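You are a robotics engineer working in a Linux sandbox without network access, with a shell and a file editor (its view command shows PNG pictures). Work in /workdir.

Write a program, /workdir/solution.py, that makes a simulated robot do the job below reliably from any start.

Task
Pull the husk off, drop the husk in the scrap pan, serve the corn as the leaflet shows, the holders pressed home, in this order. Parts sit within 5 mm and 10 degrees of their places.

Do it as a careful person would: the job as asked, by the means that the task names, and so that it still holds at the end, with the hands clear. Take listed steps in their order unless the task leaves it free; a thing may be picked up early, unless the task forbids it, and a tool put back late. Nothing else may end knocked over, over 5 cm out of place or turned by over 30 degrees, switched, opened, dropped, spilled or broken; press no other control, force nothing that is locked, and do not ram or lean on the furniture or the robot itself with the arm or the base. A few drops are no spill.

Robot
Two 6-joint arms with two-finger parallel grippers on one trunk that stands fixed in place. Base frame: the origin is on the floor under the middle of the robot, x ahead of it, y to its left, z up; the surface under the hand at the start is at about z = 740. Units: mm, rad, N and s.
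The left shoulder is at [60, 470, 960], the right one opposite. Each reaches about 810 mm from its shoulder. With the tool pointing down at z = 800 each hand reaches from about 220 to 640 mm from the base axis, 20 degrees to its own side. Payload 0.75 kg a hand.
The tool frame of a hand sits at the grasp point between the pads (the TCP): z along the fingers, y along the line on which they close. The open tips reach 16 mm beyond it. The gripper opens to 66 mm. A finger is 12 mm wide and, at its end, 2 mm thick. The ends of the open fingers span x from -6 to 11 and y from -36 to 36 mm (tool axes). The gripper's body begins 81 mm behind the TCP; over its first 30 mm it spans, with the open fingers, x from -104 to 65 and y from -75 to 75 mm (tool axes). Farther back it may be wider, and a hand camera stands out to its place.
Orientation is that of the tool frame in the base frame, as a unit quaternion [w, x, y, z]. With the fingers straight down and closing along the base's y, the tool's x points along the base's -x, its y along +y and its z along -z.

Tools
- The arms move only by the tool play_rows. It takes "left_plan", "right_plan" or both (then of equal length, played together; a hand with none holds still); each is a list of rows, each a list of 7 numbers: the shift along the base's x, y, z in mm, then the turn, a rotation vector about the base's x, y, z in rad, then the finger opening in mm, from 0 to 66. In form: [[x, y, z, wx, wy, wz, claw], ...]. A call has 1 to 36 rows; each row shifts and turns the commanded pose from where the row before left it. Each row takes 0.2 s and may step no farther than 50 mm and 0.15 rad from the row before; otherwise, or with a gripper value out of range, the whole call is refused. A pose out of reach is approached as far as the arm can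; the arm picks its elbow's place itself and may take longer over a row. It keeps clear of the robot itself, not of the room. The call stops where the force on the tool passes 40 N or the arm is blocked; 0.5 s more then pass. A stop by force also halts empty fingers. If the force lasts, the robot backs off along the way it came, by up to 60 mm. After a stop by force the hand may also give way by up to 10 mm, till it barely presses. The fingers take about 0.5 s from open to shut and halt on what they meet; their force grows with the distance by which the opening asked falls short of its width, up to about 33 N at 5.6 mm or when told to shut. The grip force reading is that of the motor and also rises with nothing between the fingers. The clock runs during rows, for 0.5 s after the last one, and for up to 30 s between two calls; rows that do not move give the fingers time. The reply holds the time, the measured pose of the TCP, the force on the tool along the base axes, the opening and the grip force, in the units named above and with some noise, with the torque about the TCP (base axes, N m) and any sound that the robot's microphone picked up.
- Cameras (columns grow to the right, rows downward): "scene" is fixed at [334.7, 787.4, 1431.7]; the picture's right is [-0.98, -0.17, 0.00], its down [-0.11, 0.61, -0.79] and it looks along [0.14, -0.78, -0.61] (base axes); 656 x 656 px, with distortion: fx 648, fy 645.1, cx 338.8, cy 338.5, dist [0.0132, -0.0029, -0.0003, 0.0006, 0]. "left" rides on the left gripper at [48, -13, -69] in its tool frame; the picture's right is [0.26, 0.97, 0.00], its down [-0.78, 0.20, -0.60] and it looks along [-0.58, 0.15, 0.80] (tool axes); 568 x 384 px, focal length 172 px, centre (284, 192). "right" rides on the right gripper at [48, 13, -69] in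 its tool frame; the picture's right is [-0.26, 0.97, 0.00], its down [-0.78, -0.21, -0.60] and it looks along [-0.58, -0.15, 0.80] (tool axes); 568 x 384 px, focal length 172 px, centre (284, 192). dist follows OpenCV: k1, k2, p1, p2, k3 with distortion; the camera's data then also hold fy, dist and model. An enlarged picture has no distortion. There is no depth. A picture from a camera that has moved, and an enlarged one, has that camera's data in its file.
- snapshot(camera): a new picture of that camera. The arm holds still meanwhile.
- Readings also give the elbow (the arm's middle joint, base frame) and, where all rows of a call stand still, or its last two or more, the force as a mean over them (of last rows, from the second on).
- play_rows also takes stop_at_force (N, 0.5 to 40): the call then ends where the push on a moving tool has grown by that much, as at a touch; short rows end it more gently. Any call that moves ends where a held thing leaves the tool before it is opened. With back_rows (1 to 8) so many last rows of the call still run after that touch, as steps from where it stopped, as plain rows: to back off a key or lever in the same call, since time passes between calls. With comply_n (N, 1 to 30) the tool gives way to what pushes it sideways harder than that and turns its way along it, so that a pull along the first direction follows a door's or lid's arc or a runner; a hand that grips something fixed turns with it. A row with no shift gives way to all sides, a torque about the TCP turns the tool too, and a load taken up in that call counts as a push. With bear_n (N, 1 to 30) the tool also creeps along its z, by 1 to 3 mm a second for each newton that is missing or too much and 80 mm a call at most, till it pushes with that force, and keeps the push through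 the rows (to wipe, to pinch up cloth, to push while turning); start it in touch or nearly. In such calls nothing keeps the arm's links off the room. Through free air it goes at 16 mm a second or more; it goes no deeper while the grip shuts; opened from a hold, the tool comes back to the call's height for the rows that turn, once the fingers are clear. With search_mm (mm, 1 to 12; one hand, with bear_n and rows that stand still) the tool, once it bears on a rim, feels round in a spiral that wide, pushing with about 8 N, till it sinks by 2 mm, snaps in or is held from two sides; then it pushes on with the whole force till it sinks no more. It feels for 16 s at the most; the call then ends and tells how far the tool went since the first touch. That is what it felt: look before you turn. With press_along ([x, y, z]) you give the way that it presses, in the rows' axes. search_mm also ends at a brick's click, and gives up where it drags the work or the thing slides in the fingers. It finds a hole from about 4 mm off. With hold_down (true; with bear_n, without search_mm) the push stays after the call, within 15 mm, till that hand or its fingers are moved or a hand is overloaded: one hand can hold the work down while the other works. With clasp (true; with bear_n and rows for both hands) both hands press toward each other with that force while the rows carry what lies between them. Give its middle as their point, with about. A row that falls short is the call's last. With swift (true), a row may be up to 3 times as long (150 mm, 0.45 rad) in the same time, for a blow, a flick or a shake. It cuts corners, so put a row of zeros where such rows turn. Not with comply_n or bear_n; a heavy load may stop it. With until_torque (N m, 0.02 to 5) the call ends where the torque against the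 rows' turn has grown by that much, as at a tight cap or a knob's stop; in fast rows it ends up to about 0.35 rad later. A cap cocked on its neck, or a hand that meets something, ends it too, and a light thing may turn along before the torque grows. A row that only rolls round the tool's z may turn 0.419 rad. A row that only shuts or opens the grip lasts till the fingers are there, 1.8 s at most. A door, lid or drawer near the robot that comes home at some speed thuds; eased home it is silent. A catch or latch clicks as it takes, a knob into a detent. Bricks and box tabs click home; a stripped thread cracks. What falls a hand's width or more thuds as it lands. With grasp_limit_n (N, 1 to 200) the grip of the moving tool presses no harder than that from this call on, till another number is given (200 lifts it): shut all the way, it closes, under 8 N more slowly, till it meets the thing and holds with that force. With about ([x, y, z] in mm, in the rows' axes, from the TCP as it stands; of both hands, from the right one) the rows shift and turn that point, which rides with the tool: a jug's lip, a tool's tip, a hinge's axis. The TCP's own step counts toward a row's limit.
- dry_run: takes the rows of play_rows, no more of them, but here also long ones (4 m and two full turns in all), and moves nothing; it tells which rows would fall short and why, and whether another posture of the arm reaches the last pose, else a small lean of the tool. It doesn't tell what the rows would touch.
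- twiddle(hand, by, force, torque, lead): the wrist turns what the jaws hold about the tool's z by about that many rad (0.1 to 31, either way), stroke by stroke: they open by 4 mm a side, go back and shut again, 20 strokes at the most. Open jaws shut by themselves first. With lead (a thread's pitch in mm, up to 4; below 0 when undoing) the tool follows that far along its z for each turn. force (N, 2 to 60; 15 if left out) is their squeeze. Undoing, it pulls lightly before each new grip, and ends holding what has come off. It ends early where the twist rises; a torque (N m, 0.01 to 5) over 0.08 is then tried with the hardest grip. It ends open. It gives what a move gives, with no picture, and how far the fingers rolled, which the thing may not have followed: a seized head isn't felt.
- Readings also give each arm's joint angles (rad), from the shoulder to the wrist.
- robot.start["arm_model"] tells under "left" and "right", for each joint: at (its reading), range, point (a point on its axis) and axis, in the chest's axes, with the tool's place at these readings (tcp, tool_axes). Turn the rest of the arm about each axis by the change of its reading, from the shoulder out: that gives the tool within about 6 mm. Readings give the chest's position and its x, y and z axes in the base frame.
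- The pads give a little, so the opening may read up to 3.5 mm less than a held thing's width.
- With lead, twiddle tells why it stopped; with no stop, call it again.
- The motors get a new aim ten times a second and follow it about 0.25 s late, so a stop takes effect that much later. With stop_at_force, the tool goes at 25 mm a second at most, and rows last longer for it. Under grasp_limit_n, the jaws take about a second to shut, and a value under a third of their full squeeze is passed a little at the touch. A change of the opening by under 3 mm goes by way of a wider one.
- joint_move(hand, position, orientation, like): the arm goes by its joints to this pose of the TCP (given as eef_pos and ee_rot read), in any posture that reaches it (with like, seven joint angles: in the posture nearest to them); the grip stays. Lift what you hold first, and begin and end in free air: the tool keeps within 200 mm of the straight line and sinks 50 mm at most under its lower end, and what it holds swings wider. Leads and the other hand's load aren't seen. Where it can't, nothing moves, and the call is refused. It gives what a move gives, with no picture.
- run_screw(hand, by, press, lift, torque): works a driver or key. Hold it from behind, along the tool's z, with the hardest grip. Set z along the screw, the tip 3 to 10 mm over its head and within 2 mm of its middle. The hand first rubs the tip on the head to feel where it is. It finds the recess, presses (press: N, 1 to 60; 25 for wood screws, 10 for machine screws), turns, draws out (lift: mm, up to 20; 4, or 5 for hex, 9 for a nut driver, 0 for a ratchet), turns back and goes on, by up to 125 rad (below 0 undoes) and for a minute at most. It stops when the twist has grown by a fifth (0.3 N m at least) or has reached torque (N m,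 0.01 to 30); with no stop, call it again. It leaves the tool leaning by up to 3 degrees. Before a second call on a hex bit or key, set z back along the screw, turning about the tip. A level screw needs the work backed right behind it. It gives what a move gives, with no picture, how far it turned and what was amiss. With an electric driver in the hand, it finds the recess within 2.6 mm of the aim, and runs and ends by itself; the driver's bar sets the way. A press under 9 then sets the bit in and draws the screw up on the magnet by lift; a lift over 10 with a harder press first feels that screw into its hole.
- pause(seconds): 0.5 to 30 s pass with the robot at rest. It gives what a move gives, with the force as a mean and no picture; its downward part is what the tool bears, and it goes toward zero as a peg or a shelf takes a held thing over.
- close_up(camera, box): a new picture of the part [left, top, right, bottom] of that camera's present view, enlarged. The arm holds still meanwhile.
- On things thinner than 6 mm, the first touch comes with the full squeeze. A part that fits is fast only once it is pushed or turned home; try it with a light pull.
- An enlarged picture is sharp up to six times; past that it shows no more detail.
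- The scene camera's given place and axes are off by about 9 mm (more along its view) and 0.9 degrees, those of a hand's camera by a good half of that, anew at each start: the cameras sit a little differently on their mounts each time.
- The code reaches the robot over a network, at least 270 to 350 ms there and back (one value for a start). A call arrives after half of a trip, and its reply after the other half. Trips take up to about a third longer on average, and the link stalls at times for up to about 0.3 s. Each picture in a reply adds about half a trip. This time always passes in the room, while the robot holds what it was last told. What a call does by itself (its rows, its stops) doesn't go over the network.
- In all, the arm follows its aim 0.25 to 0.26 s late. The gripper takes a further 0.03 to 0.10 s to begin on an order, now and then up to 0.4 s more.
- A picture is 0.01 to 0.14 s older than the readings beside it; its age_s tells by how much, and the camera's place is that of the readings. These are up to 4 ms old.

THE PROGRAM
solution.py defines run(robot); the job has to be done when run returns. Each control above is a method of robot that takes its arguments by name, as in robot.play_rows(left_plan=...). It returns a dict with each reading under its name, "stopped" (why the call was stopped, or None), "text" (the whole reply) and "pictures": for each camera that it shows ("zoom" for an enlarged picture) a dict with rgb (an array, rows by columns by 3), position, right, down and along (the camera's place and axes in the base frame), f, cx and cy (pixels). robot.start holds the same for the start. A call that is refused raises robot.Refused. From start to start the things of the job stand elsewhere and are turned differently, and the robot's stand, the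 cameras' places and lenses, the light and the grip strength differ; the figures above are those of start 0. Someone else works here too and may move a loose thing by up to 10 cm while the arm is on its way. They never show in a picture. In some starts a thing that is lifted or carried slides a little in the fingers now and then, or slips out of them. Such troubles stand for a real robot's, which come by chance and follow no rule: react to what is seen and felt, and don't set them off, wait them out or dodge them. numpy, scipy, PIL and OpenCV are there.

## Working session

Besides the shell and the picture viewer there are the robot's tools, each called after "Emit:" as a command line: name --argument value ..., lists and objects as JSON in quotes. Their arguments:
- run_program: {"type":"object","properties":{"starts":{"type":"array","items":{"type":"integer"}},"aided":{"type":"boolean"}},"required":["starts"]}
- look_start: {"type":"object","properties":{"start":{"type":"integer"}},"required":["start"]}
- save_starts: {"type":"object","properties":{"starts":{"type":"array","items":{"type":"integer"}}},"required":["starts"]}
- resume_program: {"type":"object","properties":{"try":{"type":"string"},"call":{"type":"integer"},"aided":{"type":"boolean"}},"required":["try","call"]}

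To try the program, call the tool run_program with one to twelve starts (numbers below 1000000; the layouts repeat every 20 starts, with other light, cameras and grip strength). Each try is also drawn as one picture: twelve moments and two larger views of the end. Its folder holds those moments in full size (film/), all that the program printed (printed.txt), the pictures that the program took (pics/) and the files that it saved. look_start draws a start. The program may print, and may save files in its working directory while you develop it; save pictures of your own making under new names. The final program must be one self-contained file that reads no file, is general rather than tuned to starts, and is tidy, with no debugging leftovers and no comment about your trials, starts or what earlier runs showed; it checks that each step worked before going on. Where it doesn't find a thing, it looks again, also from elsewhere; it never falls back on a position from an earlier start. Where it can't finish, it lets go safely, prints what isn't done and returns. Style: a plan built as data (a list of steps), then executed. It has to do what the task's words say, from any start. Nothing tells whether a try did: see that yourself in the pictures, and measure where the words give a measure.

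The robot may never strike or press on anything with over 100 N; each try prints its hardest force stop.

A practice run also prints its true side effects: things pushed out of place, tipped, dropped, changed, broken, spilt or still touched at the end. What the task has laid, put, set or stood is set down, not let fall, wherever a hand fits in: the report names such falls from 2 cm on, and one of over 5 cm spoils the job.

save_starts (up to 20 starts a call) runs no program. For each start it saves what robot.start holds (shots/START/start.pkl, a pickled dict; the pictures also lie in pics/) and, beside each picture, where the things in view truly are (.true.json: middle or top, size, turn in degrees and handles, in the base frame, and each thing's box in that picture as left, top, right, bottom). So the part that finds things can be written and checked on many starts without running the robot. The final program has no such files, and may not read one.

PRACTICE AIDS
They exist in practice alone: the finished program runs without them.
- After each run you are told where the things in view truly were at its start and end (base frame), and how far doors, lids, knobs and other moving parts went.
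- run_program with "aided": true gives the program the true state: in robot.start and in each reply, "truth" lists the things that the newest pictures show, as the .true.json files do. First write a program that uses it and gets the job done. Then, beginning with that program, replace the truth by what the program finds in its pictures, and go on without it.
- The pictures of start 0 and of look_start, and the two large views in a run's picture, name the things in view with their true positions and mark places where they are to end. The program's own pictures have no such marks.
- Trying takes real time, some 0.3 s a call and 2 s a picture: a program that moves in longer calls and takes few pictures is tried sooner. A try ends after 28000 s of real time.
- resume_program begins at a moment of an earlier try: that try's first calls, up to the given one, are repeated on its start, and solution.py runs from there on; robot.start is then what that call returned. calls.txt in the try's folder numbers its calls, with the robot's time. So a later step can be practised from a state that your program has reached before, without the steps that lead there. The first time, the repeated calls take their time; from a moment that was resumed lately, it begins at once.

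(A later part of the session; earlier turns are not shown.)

View /workdir/dev/m1.png

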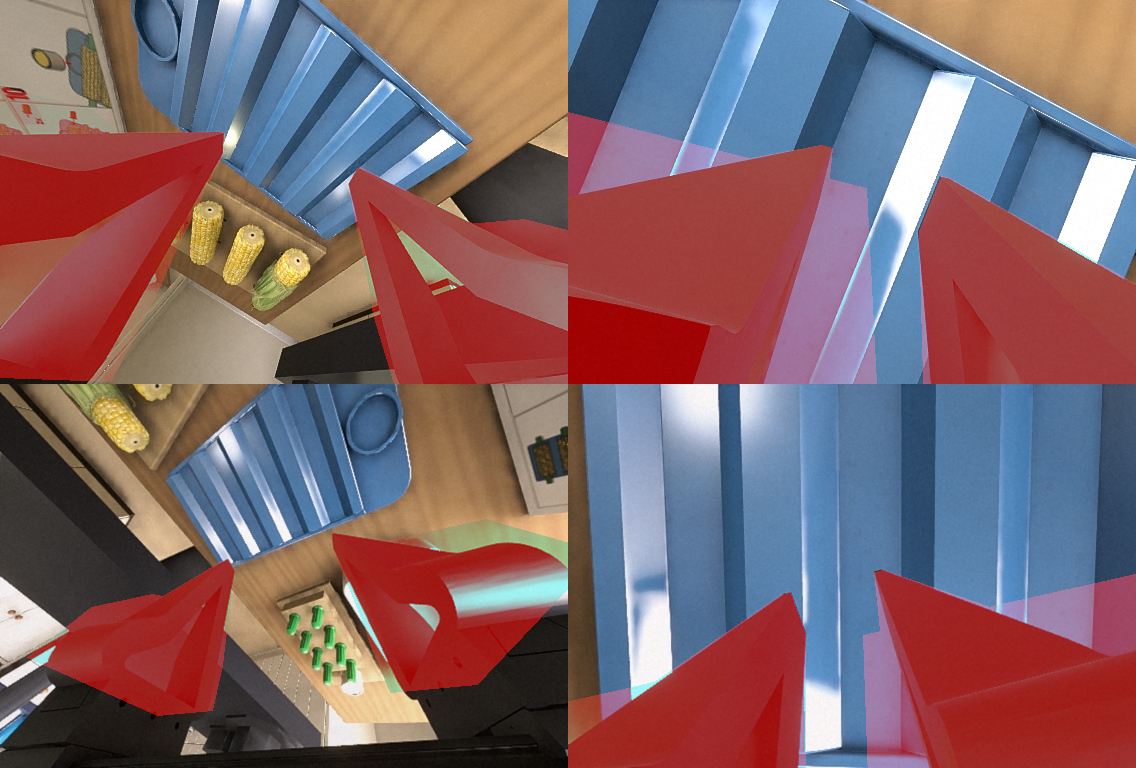

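```bash
cd /workdir; ls -la . src dev runs; cat src/a_geom.py src/b_arm.py
```

```text
.:
total 40
drwxr-xr-x  8 agent agent 4096 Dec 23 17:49 .
drwxr-xr-x 22 root  root  4096 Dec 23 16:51 ..
drwxr-xr-x  2 agent agent 4096 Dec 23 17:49 dev
drwxr-xr-x  2 agent agent 4096 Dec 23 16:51 pics
drwxr-xr-x 13 agent agent 4096 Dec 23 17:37 runs
drwxr-xr-x 22 agent agent 4096 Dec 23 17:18 shots
-rw-r--r--  1 agent agent 6609 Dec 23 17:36 solution.py
drwxr-xr-x  2 agent agent 4096 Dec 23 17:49 src
drwxr-xr-x  3 agent agent 4096 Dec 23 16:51 start0

dev:
total 326384
drwxr-xr-x 2 agent agent      4096 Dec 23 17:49 .
drwxr-xr-x 8 agent agent      4096 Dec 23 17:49 ..
-rw-r--r-- 1 agent agent      4480 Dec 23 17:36 base0.py
-rw-r--r-- 1 agent agent      1115 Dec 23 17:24 e1.py
-rw-r--r-- 1 agent agent      1845 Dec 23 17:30 e2.py
-rw-r--r-- 1 agent agent      2129 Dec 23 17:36 e3.py
-rw-r--r-- 1 agent agent      6946 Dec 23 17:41 fit0.py
-rw-r--r-- 1 agent agent       936 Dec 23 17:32 id1.py
-rw-r--r-- 1 agent agent       689 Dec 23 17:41 id2.py
-rw-r--r-- 1 agent agent   1257016 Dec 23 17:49 m1.png
-rw-r--r-- 1 agent agent   1313537 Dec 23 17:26 m2.png
-rw-r--r-- 1 agent agent       605 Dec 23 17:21 mont.py
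-rw-r--r-- 1 agent agent 157713564 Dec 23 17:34 obs1.pkl
-rw-r--r-- 1 agent agent 157847854 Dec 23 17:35 obs2.pkl
-rw-r--r-- 1 agent agent   2500013 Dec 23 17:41 obs3.pkl
-rw-r--r-- 1 agent agent   2712711 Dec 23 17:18 scenes0.png
-rw-r--r-- 1 agent agent   2692352 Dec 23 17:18 scenes1.png
-rw-r--r-- 1 agent agent   2719375 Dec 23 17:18 scenes2.png
-rw-r--r-- 1 agent agent   2617366 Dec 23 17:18 scenes3.png
-rw-r--r-- 1 agent agent   2737382 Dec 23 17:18 scenes4.png
-rw-r--r-- 1 agent agent       969 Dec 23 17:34 t1.py
-rw-r--r-- 1 agent agent      1417 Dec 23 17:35 t2.py
-rw-r--r-- 1 agent agent      1012 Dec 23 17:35 t3.py
-rw-r--r-- 1 agent agent       922 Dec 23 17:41 t4.py
-rw-r--r-- 1 agent agent      1415 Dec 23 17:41 t5.py
-rw-r--r-- 1 agent agent      2426 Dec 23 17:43 t6.py
-rw-r--r-- 1 agent agent      1703 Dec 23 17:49 t7.py
-rw-r--r-- 1 agent agent       966 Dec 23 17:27 util.py

runs:
total 52
drwxr-xr-x 13 agent agent 4096 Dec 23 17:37 .
drwxr-xr-x  8 agent agent 4096 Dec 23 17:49 ..
drwxr-xr-x  4 agent agent 4096 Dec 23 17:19 002_start3
drwxr-xr-x  4 agent agent 4096 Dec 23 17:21 003_start0
drwxr-xr-x  4 agent agent 4096 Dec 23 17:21 003_start3
drwxr-xr-x  4 agent agent 4096 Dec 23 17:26 004_start0
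drwxr-xr-x  4 agent agent 4096 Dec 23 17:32 005_start0
drwxr-xr-x  4 agent agent 4096 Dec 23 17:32 005_start1
drwxr-xr-x  4 agent agent 4096 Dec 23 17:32 005_start2
drwxr-xr-x  4 agent agent 4096 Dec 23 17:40 006_start0
drwxr-xr-x  4 agent agent 4096 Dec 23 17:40 006_start1
drwxr-xr-x  4 agent agent 4096 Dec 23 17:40 006_start2
drwxr-xr-x  4 agent agent 4096 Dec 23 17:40 006_start3

src:
total 48
drwxr-xr-x 2 agent agent 4096 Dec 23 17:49 .
drwxr-xr-x 8 agent agent 4096 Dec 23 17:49 ..
-rw-r--r-- 1 agent agent 4807 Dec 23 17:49 a_geom.py
-rw-r--r-- 1 agent agent 8868 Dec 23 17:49 b_arm.py
-rw-r--r-- 1 agent agent 8474 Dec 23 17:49 c_view.py
-rw-r--r-- 1 agent agent 7343 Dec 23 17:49 d_server.py
import cv2
import numpy as np
from scipy.optimize import least_squares
from scipy.spatial.transform import Rotation

DEG = np.pi / 180
TABLE = 740.0
UP = np.array([0.0, 0.0, 1.0])


class Trouble(Exception):
    """A step did not work out."""


# ---------------------------------------------------------------- geometry

def vec(*values):
    return np.array(values, float)


def unit(v):
    return v / (np.linalg.norm(v, axis=-1, keepdims=True) + 1e-12)


def turn(w):
    return cv2.Rodrigues(np.asarray(w, float))[0]


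def rot_y(a):
    c, s = np.cos(a), np.sin(a)
    return np.array([[c, 0, s], [0, 1, 0], [-s, 0, c]])


def rot_z(a):
    c, s = np.cos(a), np.sin(a)
    return np.array([[c, -s, 0], [s, c, 0], [0, 0, 1]])


def rotvec(R):
    return Rotation.from_matrix(R).as_rotvec()


def level(heading):
    """The level unit vector with this heading."""
    return vec(np.cos(heading), np.sin(heading), 0)


def heading_of(v):
    return np.arctan2(v[1], v[0])


def wrap(a):
    return (a + np.pi) % (2 * np.pi) - np.pi


class Pose:
    """A rigid frame: origin p, axes in the columns of R."""

    def __init__(self, p, R):
        self.p, self.R = np.asarray(p, float), R

    def __mul__(self, other):
        return Pose(self.p + self.R @ other.p, self.R @ other.R)

    def inverse(self):
        return Pose(-self.R.T @ self.p, self.R.T)

    def outer(self, points):
        return np.asarray(points) @ self.R.T + self.p

    def inner(self, points):
        return (np.asarray(points) - self.p) @ self.R

    def shifted(self, d):
        return Pose(self.p + d, self.R)

    def nudged(self, x):
        """Shifted by x[:3] and turned about its own origin by x[3:6]."""
        return Pose(self.p + x[:3], turn(x[3:6]) @ self.R)

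    def towards(self, other, t):
        return self.nudged(t * np.r_[other.p - self.p, rotvec(other.R @ self.R.T)])


def tool_axes(heading, lean, bank=0.0, camera_up=True):
    """Fingers lean from straight down toward a heading and are banked about that heading."""
    R = rot_z(heading) @ turn([bank, 0, 0]) @ rot_y(-lean) @ np.diag([1.0, -1.0, -1.0])
    return R if camera_up else R @ rot_z(np.pi)


# ---------------------------------------------------------------- arm model

SHOULDER = {"left": vec(60, 470, 960), "right": vec(60, -470, 960)}
MIRROR = {"left": vec(-1, 1, 1, -1, 1, -1), "right": np.ones(6)}
UPPER_ARM, FOREARM, HAND = vec(59.55, 0, 300), 300.0, 199.7
JOINT_LOW = vec(-3.05, -1.81, 0.035, -3.05, -1.83, -3.05)
JOINT_HIGH = vec(3.05, 1.22, 3.10, 3.05, 2.19, 3.05)


def arm_frames(side, q):
    """Elbow, wrist and the frames along the arm at joint angles q."""
    q = q * MIRROR[side]
    waist = rot_z(q[0])
    elbow = SHOULDER[side] + waist @ rot_y(q[1]) @ UPPER_ARM
    forearm = waist @ rot_y(q[1] + q[2]) @ rot_z(q[3])
    wrist = elbow + forearm[:, 2] * FOREARM
    R = forearm @ rot_y(q[4]) @ rot_z(q[5])
    return waist, elbow, forearm, wrist, Pose(wrist + R[:, 2] * HAND, R)


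def forward(side, q):
    return arm_frames(side, q)[-1]


def inverse(side, pose):
    """Joint angles for a tool pose (elbow up, wrist bent down), or None beyond the reach."""
    w = pose.p - pose.R[:, 2] * HAND - SHOULDER[side]
    d, upper = np.linalg.norm(w), np.linalg.norm(UPPER_ARM)
    if not 100 < d < upper + FOREARM:
        return None
    crank = np.arctan2(UPPER_ARM[0], UPPER_ARM[2])
    first = np.arctan2(np.hypot(w[0], w[1]), w[2]) - np.arccos(
        (upper ** 2 + d ** 2 - FOREARM ** 2) / (2 * upper * d))
    bend = np.pi - np.arccos((upper ** 2 + FOREARM ** 2 - d ** 2) / (2 * upper * FOREARM))
    M = (rot_z(heading_of(w)) @ rot_y(first + bend)).T @ pose.R
    return MIRROR[side] * vec(heading_of(w), first - crank, bend + crank, np.arctan2(M[1, 2], M[0, 2]),
                              np.arccos(np.clip(M[2, 2], -1, 1)), np.arctan2(M[2, 1], -M[2, 0]))


def joint_torques(side, q, force=None, at=None, load=0.0):
    """Torques (N m) on the joints from a force at a point, or else from gravity with a load (kg) in the hand."""
    waist, elbow, forearm, wrist, tool = arm_frames(side, q)
    shoulder = SHOULDER[side]
    axes = np.array([UP, waist[:, 1], waist[:, 1], forearm[:, 2], forearm[:, 1], tool.R[:, 2]])
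    pivots = np.array([shoulder, shoulder, elbow, wrist, wrist, wrist])
    if force is not None:
        pushes = [(force, at, 6)]
    else:
        masses = [(0.8, shoulder + 0.7 * (elbow - shoulder), 2), (0.75, elbow + 0.6 * (wrist - elbow), 3),
                  (0.95, tool.outer([-8, 0, -115]), 6), (load, tool.p, 6)]
        pushes = [(-9.81 * mass * UP, point, joints) for mass, point, joints in masses]
    torques = sum((np.cross(point - pivots, f) * axes).sum(1) * (np.arange(6) < joints)
                  for f, point, joints in pushes)
    return torques * MIRROR[side] / 1000


# ---------------------------------------------------------------- arm control

SAG = vec(0, 2.75, 2.0, 22, 22, 22) / 1000        # rad per N m of gravity
SLACK = vec(4.5, 3.5, 8, 3.2, 3.2, 3.2) / 1000    # rad by which a joint trails its command
SLACK_PER_TORQUE = vec(0, 1.23, 0, 0, 0, 0) / 1000
JOINT_READINGS = [0, 1, 3, 4, 5, 6]


class Arm:
    """One arm: its calibration, its readings, and commands that allow for sag and friction."""

    def __init__(self, side, reply):
        self.side = side
        self.offset = np.zeros(6)      # true joint angles less their readings
        self.drift = np.zeros(6)       # what sag and friction do beyond their model
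        self.way = np.zeros(6)         # the way in which each joint last moved
        self.load = 0.0
        self.read(reply)
        self.claw = min(66.0, self.width)
        self.command = self.reading.copy()
        self.mount = self.read_pose.inverse() * View(reply["pictures"][side]).pose

    def read(self, reply):
        w, x, y, z = reply[self.side + "_ee_rot"]
        self.read_pose = Pose(reply[self.side + "_eef_pos"], Rotation.from_quat([x, y, z, w]).as_matrix())
        self.reading = np.array(reply[self.side + "_joint angles"])[JOINT_READINGS]
        self.width = reply[self.side + "_gripper_width"]
        self.force = np.array(reply[self.side + "_contact_force"])

    @property
    def q(self):
        return self.reading + self.offset

    @property
    def pose(self):
        """Where the tool truly is."""
        return forward(self.side, self.q)

    def solve(self, pose, margin=0.05):
        """True joint angles for a pose, or None if it is not well within reach."""
        q = inverse(self.side, pose)
        if q is None or q[4] < 0.15 or q[2] < 0.3 + margin:
            return None
        read = q - self.offset
        return q if np.all(read > JOINT_LOW + margin) and np.all(read < JOINT_HIGH - margin) else None

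    def line(self, *poses, start=None):
        """Joint path that takes the tool in straight lines through these poses."""
        path = [self.q if start is None else start]
        for pose in poses:
            first = forward(self.side, path[-1])
            span = np.linalg.norm(pose.p - first.p) / 12 + np.linalg.norm(rotvec(pose.R @ first.R.T)) / 0.06
            for t in np.linspace(0, 1, int(span) + 2)[1:]:
                q = inverse(self.side, first.towards(pose, t))
                if q is None or np.abs(q - path[-1]).max() > 1.0:
                    raise Trouble(f"the {self.side} hand cannot follow a line to {pose.p.round()}")
                path.append(q)
        return path

    def lag(self, q, way):
        """How far the command must lie beyond joint angles q while the joints move in these ways."""
        torque = joint_torques(self.side, q, load=self.load)
        return -SAG * torque + way * (SLACK + SLACK_PER_TORQUE * np.abs(torque))

    def timed(self, path, speed):
        """Resamples a joint path into one point a row, easing in and out."""
        dense = [path[0]]
        for q in path[1:]:
            dense += list(np.linspace(dense[-1], q, int(np.abs(q - dense[-1]).max() / 0.05) + 2)[1:])
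        poses = [forward(self.side, q) for q in dense]
        steps = [max(np.linalg.norm(b.p - a.p) / (speed / 5), np.linalg.norm(rotvec(b.R @ a.R.T)) / 0.115,
                     np.abs(qb - qa).max() / 0.16, 1e-6)
                 for a, b, qa, qb in zip(poses, poses[1:], dense, dense[1:])]
        rows = np.r_[0, np.cumsum(steps)]
        count = int(np.ceil(rows[-1] + 1.8))
        pace = np.minimum(np.minimum(0.55 * np.arange(1, count + 1), 0.3 * np.arange(count, 0, -1)), 1)
        return [np.array([np.interp(t, rows, column) for column in np.array(dense).T])
                for t in np.cumsum(pace) / pace.sum() * rows[-1]]

    def commands(self, points):
        """The commanded joint angles that make the arm pass through these true ones."""
        out = []
        for before, q in zip([self.q] + points, points):
            self.way = np.where(np.abs(q - before) > 2e-4, np.sign(q - before), self.way)
            out.append(q - self.offset + self.drift + self.lag(q, self.way))
        return out

    def learn(self, before):
        """After a move through free air: notes what the model missed in the joints that have moved."""
        missed = self.command - self.reading - self.lag(self.q, self.way)
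        moved = (self.q - before) * self.way > 0.001
        self.drift = np.clip(np.where(moved, 0.3 * self.drift + 0.7 * missed, self.drift), -0.03, 0.03)

    def rows(self, commands):
        """Rows for play_rows that lead from the present command through these."""
        out = []
        for q in commands:
            a, b = forward(self.side, self.command), forward(self.side, q)
            step = np.r_[b.p - a.p, rotvec(b.R @ a.R.T)]
            parts = int(max(np.linalg.norm(step[:3]) / 49, np.linalg.norm(step[3:]) / 0.148)) + 1
            out += [[*map(float, step / parts), float(self.claw)]] * parts
            self.command = q
        return out


class Rig:
    """The robot with both arms."""

    def __init__(self, robot):
        self.robot = robot
        self.left, self.right = Arm("left", robot.start), Arm("right", robot.start)
        self.arms = (self.left, self.right)

    def note(self, reply):
        for arm in self.arms:
            arm.read(reply)
        self.reply = reply

    def sync(self, arm, q):
        """Moves by the joints to true angles q, after which the command is known exactly."""
        command = q - arm.offset + arm.lag(q, 0)
        pose = forward(arm.side, command)
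        x, y, z, w = Rotation.from_matrix(pose.R).as_quat()
        self.note(self.robot.joint_move(hand=arm.side, position=pose.p.tolist(), orientation=[w, x, y, z],
                                        like=np.insert(command, 2, 0).tolist()))
        arm.command, arm.way = command, np.zeros(6)

    def play(self, commands, hold=0):
        """Plays the commands of one or both arms together; hold adds rows that stand still."""
        plans = {arm: arm.rows(qs) for arm, qs in commands.items()}
        length = max(len(rows) for rows in plans.values()) + hold
        for arm, rows in plans.items():
            rows += [[0.0] * 6 + [float(arm.claw)]] * (length - len(rows))
        for first in range(0, length, 36):
            self.note(self.robot.play_rows(**{arm.side + "_plan": rows[first:first + 36]
                                              for arm, rows in plans.items()}))
            if self.reply["stopped"]:
                why = self.reply["stopped"]
                for arm in plans:
                    arm.command = arm.reading + arm.drift + arm.lag(arm.q, 0)
                raise Trouble(f"a move was stopped: {why}")

    def follow(self, paths, speed=170, free=True):
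        """Takes one or both arms along joint paths; free tells that they touch nothing."""
        before = {arm: arm.q for arm in paths}
        points = {arm: arm.timed(path, speed) for arm, path in paths.items()}
        self.play({arm: arm.commands(qs) for arm, qs in points.items()})
        for arm, qs in points.items():
            if free:
                arm.learn(qs[-4] if len(qs) > 6 else before[arm])

    def move(self, arm, *poses, speed=170, free=True):
        self.follow({arm: arm.line(*poses)}, speed, free)

    def settle(self, arm, pose, within=1.2, tries=4):
        """Corrects what friction has left of the error to a pose."""
        goal = inverse(arm.side, pose)
        for _ in range(tries):
            if np.linalg.norm(arm.pose.p - pose.p) < within and np.abs(goal - arm.q).max() < 0.015:
                break
            before, error = arm.q, goal - arm.q
            todo = np.abs(error) > vec(1, 1, 1.2, 2.5, 2.5, 5) / 1000
            way = np.where(todo, np.sign(error), arm.way)
            command = arm.command + todo * (error + arm.lag(goal, way) - arm.lag(goal, arm.way))
            arm.way = way
            self.play({arm: [arm.command + (command - arm.command) * t for t in (0.7, 1)]})
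            arm.learn(before)

    def grip(self, arm, width):
        """Opens or shuts the fingers and returns the opening."""
        arm.claw = width
        self.play({arm: []}, hold=1)
        return arm.width

    def look(self, arm=None, box=None):
        """A picture from a hand's camera (with its true pose) or from the scene camera."""
        name = arm.side if arm else "scene"
        if box is None:
            picture = self.robot.snapshot(camera=name)["pictures"][name]
        else:
            picture = self.robot.close_up(camera=name, box=[int(b) for b in box])["pictures"]["zoom"]
        view = View(picture)
        if arm:
            view.arm, view.reading, view.width = arm, arm.reading, arm.width
            view.pose = arm.pose * arm.mount
        return view
```

```bash
cd /workdir; cat src/c_view.py src/d_server.py; cat dev/t7.py dev/util.py
```

```text
# ---------------------------------------------------------------- pictures

class View:
    """A picture with its camera. The camera's frame has x to the right, y down and z along the view."""

    def __init__(self, picture):
        self.rgb = np.ascontiguousarray(picture["rgb"])
        self.f, self.centre = picture["f"], vec(picture["cx"], picture["cy"])
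        self.height, self.breadth = self.rgb.shape[:2]
        if "dist" in picture:
            lens = np.array([[self.f, 0, self.centre[0] - 0.5], [0, picture["fy"], self.centre[1] - 0.5], [0, 0, 1]])
            ideal = lens.copy()
            ideal[1, 1] = self.f
            self.rgb = cv2.undistort(self.rgb, lens, np.array(picture["dist"], float), None, ideal)
        u, _, v = np.linalg.svd(np.stack([picture["right"], picture["down"], picture["along"]], 1))
        self.pose = Pose(picture["position"], u @ v)
        self.image = cv2.GaussianBlur(np.sqrt(self.rgb.astype(np.float32) / 255), (0, 0), 0.7)
        self.arm = None

    def pixel(self, points):
        """Where points given in the camera's frame are seen."""
        return self.centre + self.f * points[..., :2] / np.maximum(points[..., 2:], 1e-3)

    def project(self, points):
        return self.pixel(self.pose.inner(points))

    def ray(self, pixels):
        flat = (np.asarray(pixels, float) - self.centre) / self.f
        return np.concatenate([flat, np.ones(flat.shape[:-1] + (1,))], -1)

    def on_plane(self, pixels, z):
        """The points at height z that are seen in these pixels."""
        d = self.ray(pixels) @ self.pose.R.T
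        return self.pose.p + d * (z - self.pose.p[2]) / np.minimum(d[..., 2:], -1e-3)

    def shows(self, pixels, margin=2):
        return np.all((pixels > margin) & (pixels < vec(self.breadth, self.height) - margin), -1)

    def sample(self, image, pixels):
        at = (np.clip(pixels, -1e4, 1e4) - 0.5).astype(np.float32).reshape(len(pixels), -1, 2)
        values = cv2.remap(image, at[..., 0], at[..., 1], cv2.INTER_LINEAR, borderMode=cv2.BORDER_REPLICATE)
        return values.reshape(pixels.shape[:-1] + image.shape[2:])


def blueness(c):
    return (c[..., 2] - c[..., 0]) / (c.sum(-1) + 0.3)


def segment(a, b, count):
    """Edge samples (point, tangent) along a straight edge."""
    a, b = vec(*a), vec(*b)
    t = (np.arange(count)[:, None] + 0.5) / count
    return np.hstack([a + (b - a) * t, np.tile(unit(b - a), (count, 1))])


def circle(centre, radius, count):
    """Edge samples along a level circle."""
    a = np.arange(count) * 2 * np.pi / count
    return np.hstack([centre + radius * np.stack([np.cos(a), np.sin(a), 0 * a], 1),
                      np.stack([-np.sin(a), np.cos(a), 0 * a], 1)])


def seen_from(camera, edges):
    return np.hstack([camera.inner(edges[:, :3]), edges[:, 3:] @ camera.R])


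def find_edges(view, edges, reach, response):
    """Looks across each edge sample (camera's frame) for the best edge within reach (pixels).

    Returns its pixel, the normal and its strength."""
    at = view.pixel(edges[:, :3])
    along = unit(view.pixel(edges[:, :3] + 0.5 * edges[:, 3:]) - at)
    normal = along[:, ::-1] * [-1, 1]
    span = int(np.ceil(np.max(reach))) + 2
    steps = np.arange(-span, span + 1)
    across = at[:, None] + normal[:, None] * steps[:, None]
    profile = sum(view.sample(view.image, across + along[:, None] * t) for t in (-1.5, 0, 1.5)) / 3
    strength = response(profile) * view.shows(across[:, 1:-1])
    steps, reach = steps[1:-1], np.broadcast_to(reach, len(edges))[:, None]
    peak = np.zeros(strength.shape, bool)
    peak[:, 1:-1] = (strength[:, 1:-1] >= strength[:, :-2]) & (strength[:, 1:-1] > strength[:, 2:])
    score = np.sqrt(np.maximum(strength, 0)) * peak * np.exp(-1.4 * (steps / reach) ** 2) * (np.abs(steps) <= reach)
    row, best = np.arange(len(edges)), np.clip(score.argmax(1), 1, len(steps) - 2)
    a, b, c = (strength[row, best + k] for k in (-1, 0, 1))
    shift = steps[best] + np.clip(0.5 * (a - c) / np.minimum(a - 2 * b + c, -1e-9), -0.5, 0.5)
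    return at + normal * shift[:, None], normal, b * (score[row, best] > 0)


def gauss_newton(residuals, x):
    r = residuals(x)
    J = np.stack([(residuals(x + 1e-4 * e) - r) / 1e-4 for e in np.eye(len(x))], 1)
    return x - np.linalg.lstsq(J, r, rcond=None)[0]


class EdgeFit:
    """Fits a model to the edges in a picture.

    model(x) gives edge samples in the camera's frame; each x is a priori 0 give or take 1.
    usable(x) tells which samples can be seen; reaches are the search widths in mm, round by round."""

    def __init__(self, view, model, x, reaches, response, usable=None, faint=0.015):
        self.x, self.share, self.score = np.array(x, float), 0.0, 0.0
        for mm in reaches:
            edges = model(self.x)
            use = (edges[:, 2] > 15) & view.shows(view.pixel(edges[:, :3]), 3)
            self.index = np.flatnonzero(use if usable is None else use & usable(self.x))
            if len(self.index) < 6:
                self.share = self.score = 0.0
                self.good = np.zeros(len(self.index), bool)
                return
            reach = np.clip(mm * view.f / edges[self.index, 2], 2, 40)
            self.at, self.normal, strength = find_edges(view, edges[self.index], reach, response)
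            trust = np.clip((strength - faint) / (3.3 * faint), 0, 1)

            def misses(x):
                return ((view.pixel(model(x)[self.index, :3]) - self.at) * self.normal).sum(1)

            for _ in range(3):
                weight = np.sqrt(trust) / (1 + (misses(self.x) / (0.3 * reach)) ** 2)
                self.x = gauss_newton(lambda x: np.r_[weight * misses(x), x], self.x)
            miss = np.abs(misses(self.x)) / reach
            self.good = (trust > 0.3) & (miss < 0.5)
            self.score = (trust * np.exp(-4 * miss ** 2)).sum()
            self.share = self.score / len(self.index)


# ---------------------------------------------------------------- the fingers in their own camera

TIP_Z, TIP_X = 16.0, (-2.4, 7.9)
GAP_PER_WIDTH = 1.037


def finger_edges(width):
    edges = []
    for s in (-1, 1):
        y = s * width / 2 * GAP_PER_WIDTH
        back, front = vec(TIP_X[0], y, TIP_Z), vec(TIP_X[1], y + s * 1.74, TIP_Z)
        edges += [segment(back, (TIP_X[1], y, TIP_Z), 8),
                  segment(front, front + 22 * vec(0.199, s * 0.444, -1), 14),
                  segment(back, back + 22 * vec(-0.346, s * 0.094, -1), 14)]
    return np.vstack(edges)


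def finger_mask(view, grow=2.0):
    """Pixels that the hand's own fingers and rail hide."""
    mask = np.zeros((view.height, view.breadth), np.uint8)
    if view.arm is None:
        return mask > 0
    sections = [(TIP_Z, -2.4, 7.9, 0, 1.8), (-32, -19, 17.5, 2, 24), (-40, -22, 29, 2, 28), (-58, -24, 29, 2, 30)]
    for s in (-1, 1):
        for pair in zip(sections, sections[1:]):
            corners = np.array([(x, s * (view.width / 2 * GAP_PER_WIDTH + y), z + grow * (z > 0))
                                for z, x0, x1, y0, y1 in pair
                                for x in (x0 - grow, x1 + grow) for y in (y0 - grow, y1 + grow)])
            pixels = np.clip(view.pixel(view.arm.mount.inner(corners)), -5000, 5000)
            cv2.fillConvexPoly(mask, cv2.convexHull(pixels.astype(np.int32)), 1)
    return mask > 0


def calibrate_mount(view):
    """Finds where the camera sits from its picture of the open fingers before the server."""
    given, edges = view.arm.mount, finger_edges(view.width)
    spread = vec(8, 8, 10, 0.004, 0.004, 0.008)
    blue = cv2.GaussianBlur(view.image[..., 2], (0, 0), 2.5)
    slope = np.hypot(cv2.Sobel(blue, -1, 1, 0), cv2.Sobel(blue, -1, 0, 1)) * (cv2.erode(blue, np.ones((11, 11))) < 0.6)
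    grid = np.stack(np.meshgrid(*[np.arange(-n, n + 1, 1.5) for n in (18, 15, 27)]), -1).reshape(-1, 3)
    pixels = view.pixel(given.inner(edges[None, :, :3] - grid[:, None]))
    scores = np.sqrt(view.sample(slope, pixels) * view.shows(pixels)).mean(1)

    def response(profile):
        b = profile[..., 2]
        return np.abs(b[:, 2:] - b[:, :-2]) * (np.minimum(b[:, 2:], b[:, :-2]) < 0.65)

    fits = [EdgeFit(view, lambda x: seen_from(given.nudged(x * spread), edges), np.r_[grid[i], 0, 0, 0] / spread,
                    (3, 1.5, 0.7, 0.5), response, faint=0.03) for i in np.argsort(-scores)[:4]]
    fit = max(fits, key=lambda f: f.score)
    return given.nudged(fit.x * spread) if fit.score > 0.6 * len(edges) else None


# ---------------------------------------------------------------- the server
# Its frame lies on the table under its middle; x points to the ring and y along the grooves.

GROOVES = -127.0 + 65 * np.arange(4)
GROOVE_TOP, GROOVE_FLOOR, GROOVE_END = 22.35, 10.8, 85.1      # half widths and half length
PLATE_Z, LIP_Z, RIB_Z = 8.2, 13.0, 18.0
PLATE_X, PLATE_Y, RIBS_END = 162.0, 91.7, 103.4
RING_X, RING_IN, RING_OUT, RING_Z = 134.2, 23.7, 27.8, 15.3


def server_edges():
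    tops = np.r_[-PLATE_X, (GROOVES[:, None] + [-GROOVE_TOP, GROOVE_TOP]).ravel(), RIBS_END]
    at_lip = np.interp(LIP_Z, [PLATE_Z, RIB_Z], [GROOVE_FLOOR, GROOVE_TOP])
    edges = [segment((x, -83, RIB_Z), (x, 83, RIB_Z), 24) for x in tops]
    edges += [circle(vec(RING_X, 0, RING_Z), radius, 24) for radius in (RING_IN, RING_OUT)]
    for s in (-1, 1):
        end, side = s * GROOVE_END, s * PLATE_Y
        for x in GROOVES:
            edges += [segment((x + s * GROOVE_FLOOR, -81, PLATE_Z), (x + s * GROOVE_FLOOR, 81, PLATE_Z), 24),
                      segment((x - GROOVE_FLOOR, end, LIP_Z), (x + GROOVE_FLOOR, end, LIP_Z), 5)]
            edges += [segment((x + t * GROOVE_TOP, end, RIB_Z), (x + t * at_lip, end, LIP_Z), 2) for t in (-1, 1)]
        edges += [segment((a + 1, end, RIB_Z), (b - 1, end, RIB_Z), 5) for a, b in tops.reshape(-1, 2)]
        edges += [segment((6 - PLATE_X, side, LIP_Z), (RIBS_END - 2, side, LIP_Z), 40),
                  segment((14 - PLATE_X, side, 0.5), (PLATE_X - 32, side, 0.5), 40),
                  segment((RIBS_END + 3, side, PLATE_Z), (PLATE_X - 32, side, PLATE_Z), 5),
                  segment((PLATE_X, s * 30, PLATE_Z), (PLATE_X, s * 60, PLATE_Z), 6)]
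    return np.vstack(edges)


SERVER_EDGES = server_edges()


def server_height(x, y):
    off_groove = np.abs(x - GROOVES[np.clip(np.round((x - GROOVES[0]) / 65), 0, 3).astype(int)])
    plate = (np.abs(x) < PLATE_X) & (np.abs(y) < PLATE_Y)
    ribbed = plate & (x < RIBS_END)
    ribs = np.interp(off_groove, [GROOVE_FLOOR, GROOVE_TOP], [PLATE_Z, RIB_Z])
    height = np.where(ribbed, np.where(np.abs(y) < GROOVE_END, ribs, LIP_Z), plate * PLATE_Z)
    r = np.hypot(x - RING_X, y)
    return np.where((r > RING_IN) & (r < RING_OUT), RING_Z, height)


def server_response(profile):
    """Colour steps with the server's blue on one side, and no finger on the other."""
    wide = np.pad(profile, ((0, 0), (1, 1), (0, 0)), "edge")
    blue = blueness(wide)
    finger = (wide.mean(-1) < 0.5) & (np.abs(blue) < 0.035)
    fitting = (np.maximum(blue[:, :-4], blue[:, 4:]) > 0.05) & ~finger[:, :-4] & ~finger[:, 4:]
    return np.linalg.norm(profile[:, 2:] - profile[:, :-2], axis=-1) * fitting


def fit_server(view, camera, x, reaches=(5, 3, 2, 1.2)):
    """Edge fit of the server; camera(x) is the camera's pose in the server's frame."""
    hidden = finger_mask(view).astype(np.float32)

    def usable(x):
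        eye = camera(x)
        points = SERVER_EDGES[:, :3]
        sight = points[:, None] + unit(eye.p - points)[:, None] * np.arange(1.5, 30, 1.5)[:, None]
        free = np.all(sight[..., 2] > server_height(sight[..., 0], sight[..., 1]) - 0.01, 1)
        return free & (view.sample(hidden, view.pixel(eye.inner(points))) < 0.5)

    fit = EdgeFit(view, lambda x: seen_from(camera(x), SERVER_EDGES), x, reaches, server_response, usable)
    fit.camera = camera(fit.x)
    return fit


def server_outline(view):
    """Rays (camera's frame) to where the server's blue borders on the table."""
    blue = blueness(view.image)
    mask = cv2.morphologyEx(((blue > 0.06) & ~finger_mask(view, 0)).astype(np.uint8), cv2.MORPH_OPEN, np.ones((3, 3)))
    rows, columns = np.indices(mask.shape)
    ground = view.on_plane(np.stack([columns, rows], -1) + 0.5, TABLE + 10)
    mask &= (np.abs(ground[..., 0] - 470) < 290) & (np.abs(ground[..., 1]) < 450)
    _, labels, stats, _ = cv2.connectedComponentsWithStats(mask)
    mask = np.isin(labels, 1 + np.flatnonzero(stats[1:, 4] > 150)).astype(np.uint8)
    wood = cv2.dilate((blue < -0.04).astype(np.uint8), np.ones((5, 5)))
    border = (mask - cv2.erode(mask, np.ones((3, 3)))) & wood
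    return view.ray(np.argwhere(border)[::2, ::-1] + 0.5), ground[mask > 0]


def match_outline(rays, camera, x):
    """Adjusts x until the rays from camera(x) meet the server's outline."""
    def residuals(x):
        eye = camera(x)
        d = rays @ eye.R.T
        points = eye.p + d * ((PLATE_Z - eye.p[2]) / np.minimum(d[:, 2], -0.05))[:, None]
        radius = np.where(points[:, 0] > 0, 30, 5)
        out = np.abs(points[:, :2]) - [PLATE_X, PLATE_Y] + radius[:, None]
        return np.r_[(np.linalg.norm(np.maximum(out, 0), axis=1) + np.minimum(out.max(1), 0) - radius) / 3, 3 * x]

    for scale in (6, 2, 1):
        x = least_squares(residuals, x, loss="cauchy", f_scale=scale, max_nfev=30).x
    return x


def planar(x, y, yaw):
    return Pose(vec(x, y, TABLE), rot_z(yaw))


def seek_server(view, guess=None, doubt=1.0):
    """Finds the server in a picture whose camera's pose is in some doubt. Returns the fit, or None."""
    rays, ground = server_outline(view)
    if len(rays) < 40:
        return None
    if guess is None:
        hull = cv2.convexHull(ground[:, :2].astype(np.float32))
        (x, y), (a, b), angle = cv2.minAreaRect(hull)
        yaw = (angle + (0 if a > b else 90) + 90) % 180 - 90
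        guess = planar(x, y, yaw * DEG)
    spread = np.r_[40, 40, 0.2, doubt * vec(10, 10, 10, 0.05, 0.05, 0.05)]

    def camera(x):
        x = x * spread
        return (guess * Pose(vec(x[0], x[1], 0), rot_z(x[2]))).inverse() * view.pose.nudged(x[3:])

    x = match_outline(rays, camera, np.zeros(9))
    trials = [x + vec(dx, 0, 0, 0, 0, dz, 0, 0, 0) / spread for dx in (0, -7, 7) for dz in (0, -6 * doubt, 6 * doubt)]
    best = max((fit_server(view, camera, x, (5, 3, 2)) for x in trials), key=lambda f: f.score)
    fit = fit_server(view, camera, best.x, (2, 1.2))
    fit.server = guess * Pose(vec(*(fit.x * spread)[:2], 0), rot_z(fit.x[2] * spread[2]))
    return fit if fit.share > 0.4 and fit.score > 100 else None


def adjust_arms(sightings, server):
    """Finds the joint offsets and the server's pose that agree with all (view, fit) sightings of it."""
    arms = list(dict.fromkeys(view.arm for view, _ in sightings))
    spread = np.r_[vec(1.2, 1.2, 1.2, 2.5, 2.5, 2.5) * DEG, 0.7, 0.7, 0.7, 0.003, 0.003, 0.005]

    def unpack(x):
        return (server * Pose(vec(50 * x[0], 50 * x[1], 0), rot_z(0.2 * x[2])),
                {arm: x[3 + 12 * i:15 + 12 * i] * spread for i, arm in enumerate(arms)})

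    def residuals(x):
        place, errors = unpack(x)
        out = [x]
        for view, fit in sightings:
            arm, error = view.arm, errors[view.arm]
            camera = place.inverse() * forward(arm.side, view.reading + error[:6]) * arm.mount.nudged(error[6:])
            pixels = view.pixel(camera.inner(SERVER_EDGES[fit.index[fit.good], :3]))
            out.append(((pixels - fit.at[fit.good]) * fit.normal[fit.good]).sum(1) / 3)
        return np.concatenate(out)

    x = np.zeros(3 + 12 * len(arms))
    for _ in range(5):
        x = gauss_newton(residuals, x)
    place, errors = unpack(x)
    for arm in arms:
        arm.offset, arm.mount = errors[arm][:6], arm.mount.nudged(errors[arm][6:])
    return place, 3 * residuals(x)[len(x):].std()
import pickle,glob,time
exec(''.join(open(f).read() for f in sorted(glob.glob('/workdir/src/[a-d]_*.py'))))
np.set_printoptions(precision=2,suppress=True,linewidth=200)
import json
for st in range(20):
    s=pickle.load(open(f'/workdir/shots/{st}/start.pkl','rb')); v=View(s['pictures']['scene']); t=time.time(); f=seek_server(v,doubt=.4)
    T=[t for t in json.load(open(f'/workdir/shots/{st}/pics/000_scene.true.json'))['things'] if t['name']=='corn server']
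    print(st,f and (f.server.p[:2]-T[0]['centre'][:2],round(heading_of(f.server.R[:,0])/DEG-T[0]['yaw']-90,1),round(f.share,2),int(f.score)),round(time.time()-t,1))
for st in range(4):
    s=pickle.load(open(f'/workdir/shots/{st}/start.pkl','rb')); S=[]; ims=[]
    for h in('left','right'):
        arm=Arm(h,s); given=arm.mount
        def load(n):
            d=pickle.load(open(f'/workdir/runs/006_start{st}/{h}{n}.pkl','rb')); arm.read(d['last']); v=View(d['pic']); v.arm,v.reading,v.width=arm,arm.reading,arm.width; v.pose=arm.pose*arm.mount; return v
        m=calibrate_mount(load('f66')); print(h,m.p-given.p,rotvec(m.R@given.R.T)/DEG); arm.mount=m
        for k in(0,4,8,13):
            v=load(k); f=seek_server(v,S[0][1].server if S else None)
            if f: S.append((v,f))
            else: print('miss',h,k)
        im=v.rgb.copy(); im[finger_mask(v,0),0]=160; ims.append(im)
        v=load('f17'); im=v.rgb.copy(); im[finger_mask(v,0),0]=160; ims.append(im)
    p,rms=adjust_arms(S,S[0][1].server); print(st,p.p,heading_of(p.R[:,0])/DEG,rms,[round(f.share,2) for v,f in S],[(a.offset/DEG) for a in (S[0][0].arm,S[-1][0].arm)])
cv2.imwrite('/workdir/dev/m1.png',np.vstack([np.hstack(ims[:2]),np.hstack(ims[2:])])[:,:,::-1])
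import sys; sys.path.insert(0,'/workdir/dev')
from base0 import *
import json,glob
def loadpic(f):
    c=json.load(open(f.replace('.png','.json')))
    for k in('position','right','down','along'): c[k]=np.array(c[k])
    c['rgb']=cv2.imread(f)[:,:,::-1].copy(); return c
def rect(c,org,yaw,z,ur,vr,s):
    u=np.arange(ur[0],ur[1],1/s); v=np.arange(vr[1],vr[0],-1/s)
    U,V=np.meshgrid(u,v); P=np.stack([U,V,0*U],-1)@Rz(yaw).T+A(org[0],org[1],z)
    q=proj(c,P).astype(np.float32)
    return cv2.remap(c['rgb'],q[...,0]-.5,q[...,1]-.5,cv2.INTER_CUBIC)
def grid(im,ur,vr,s,st=10):
    im=im.copy()
    for u in range(int(np.ceil(ur[0]/st)*st),int(ur[1]),st):
        x=int((u-ur[0])*s); cv2.line(im,(x,0),(x,8),(255,0,0),1); cv2.putText(im,str(u),(x-10,20),0,.35,(255,0,0),1)
    for v in range(int(np.ceil(vr[0]/st)*st),int(vr[1]),st):
        y=int((vr[1]-v)*s); cv2.line(im,(0,y),(8,y),(255,0,0),1); cv2.putText(im,str(v),(10,y+4),0,.35,(255,0,0),1)
    return im
```

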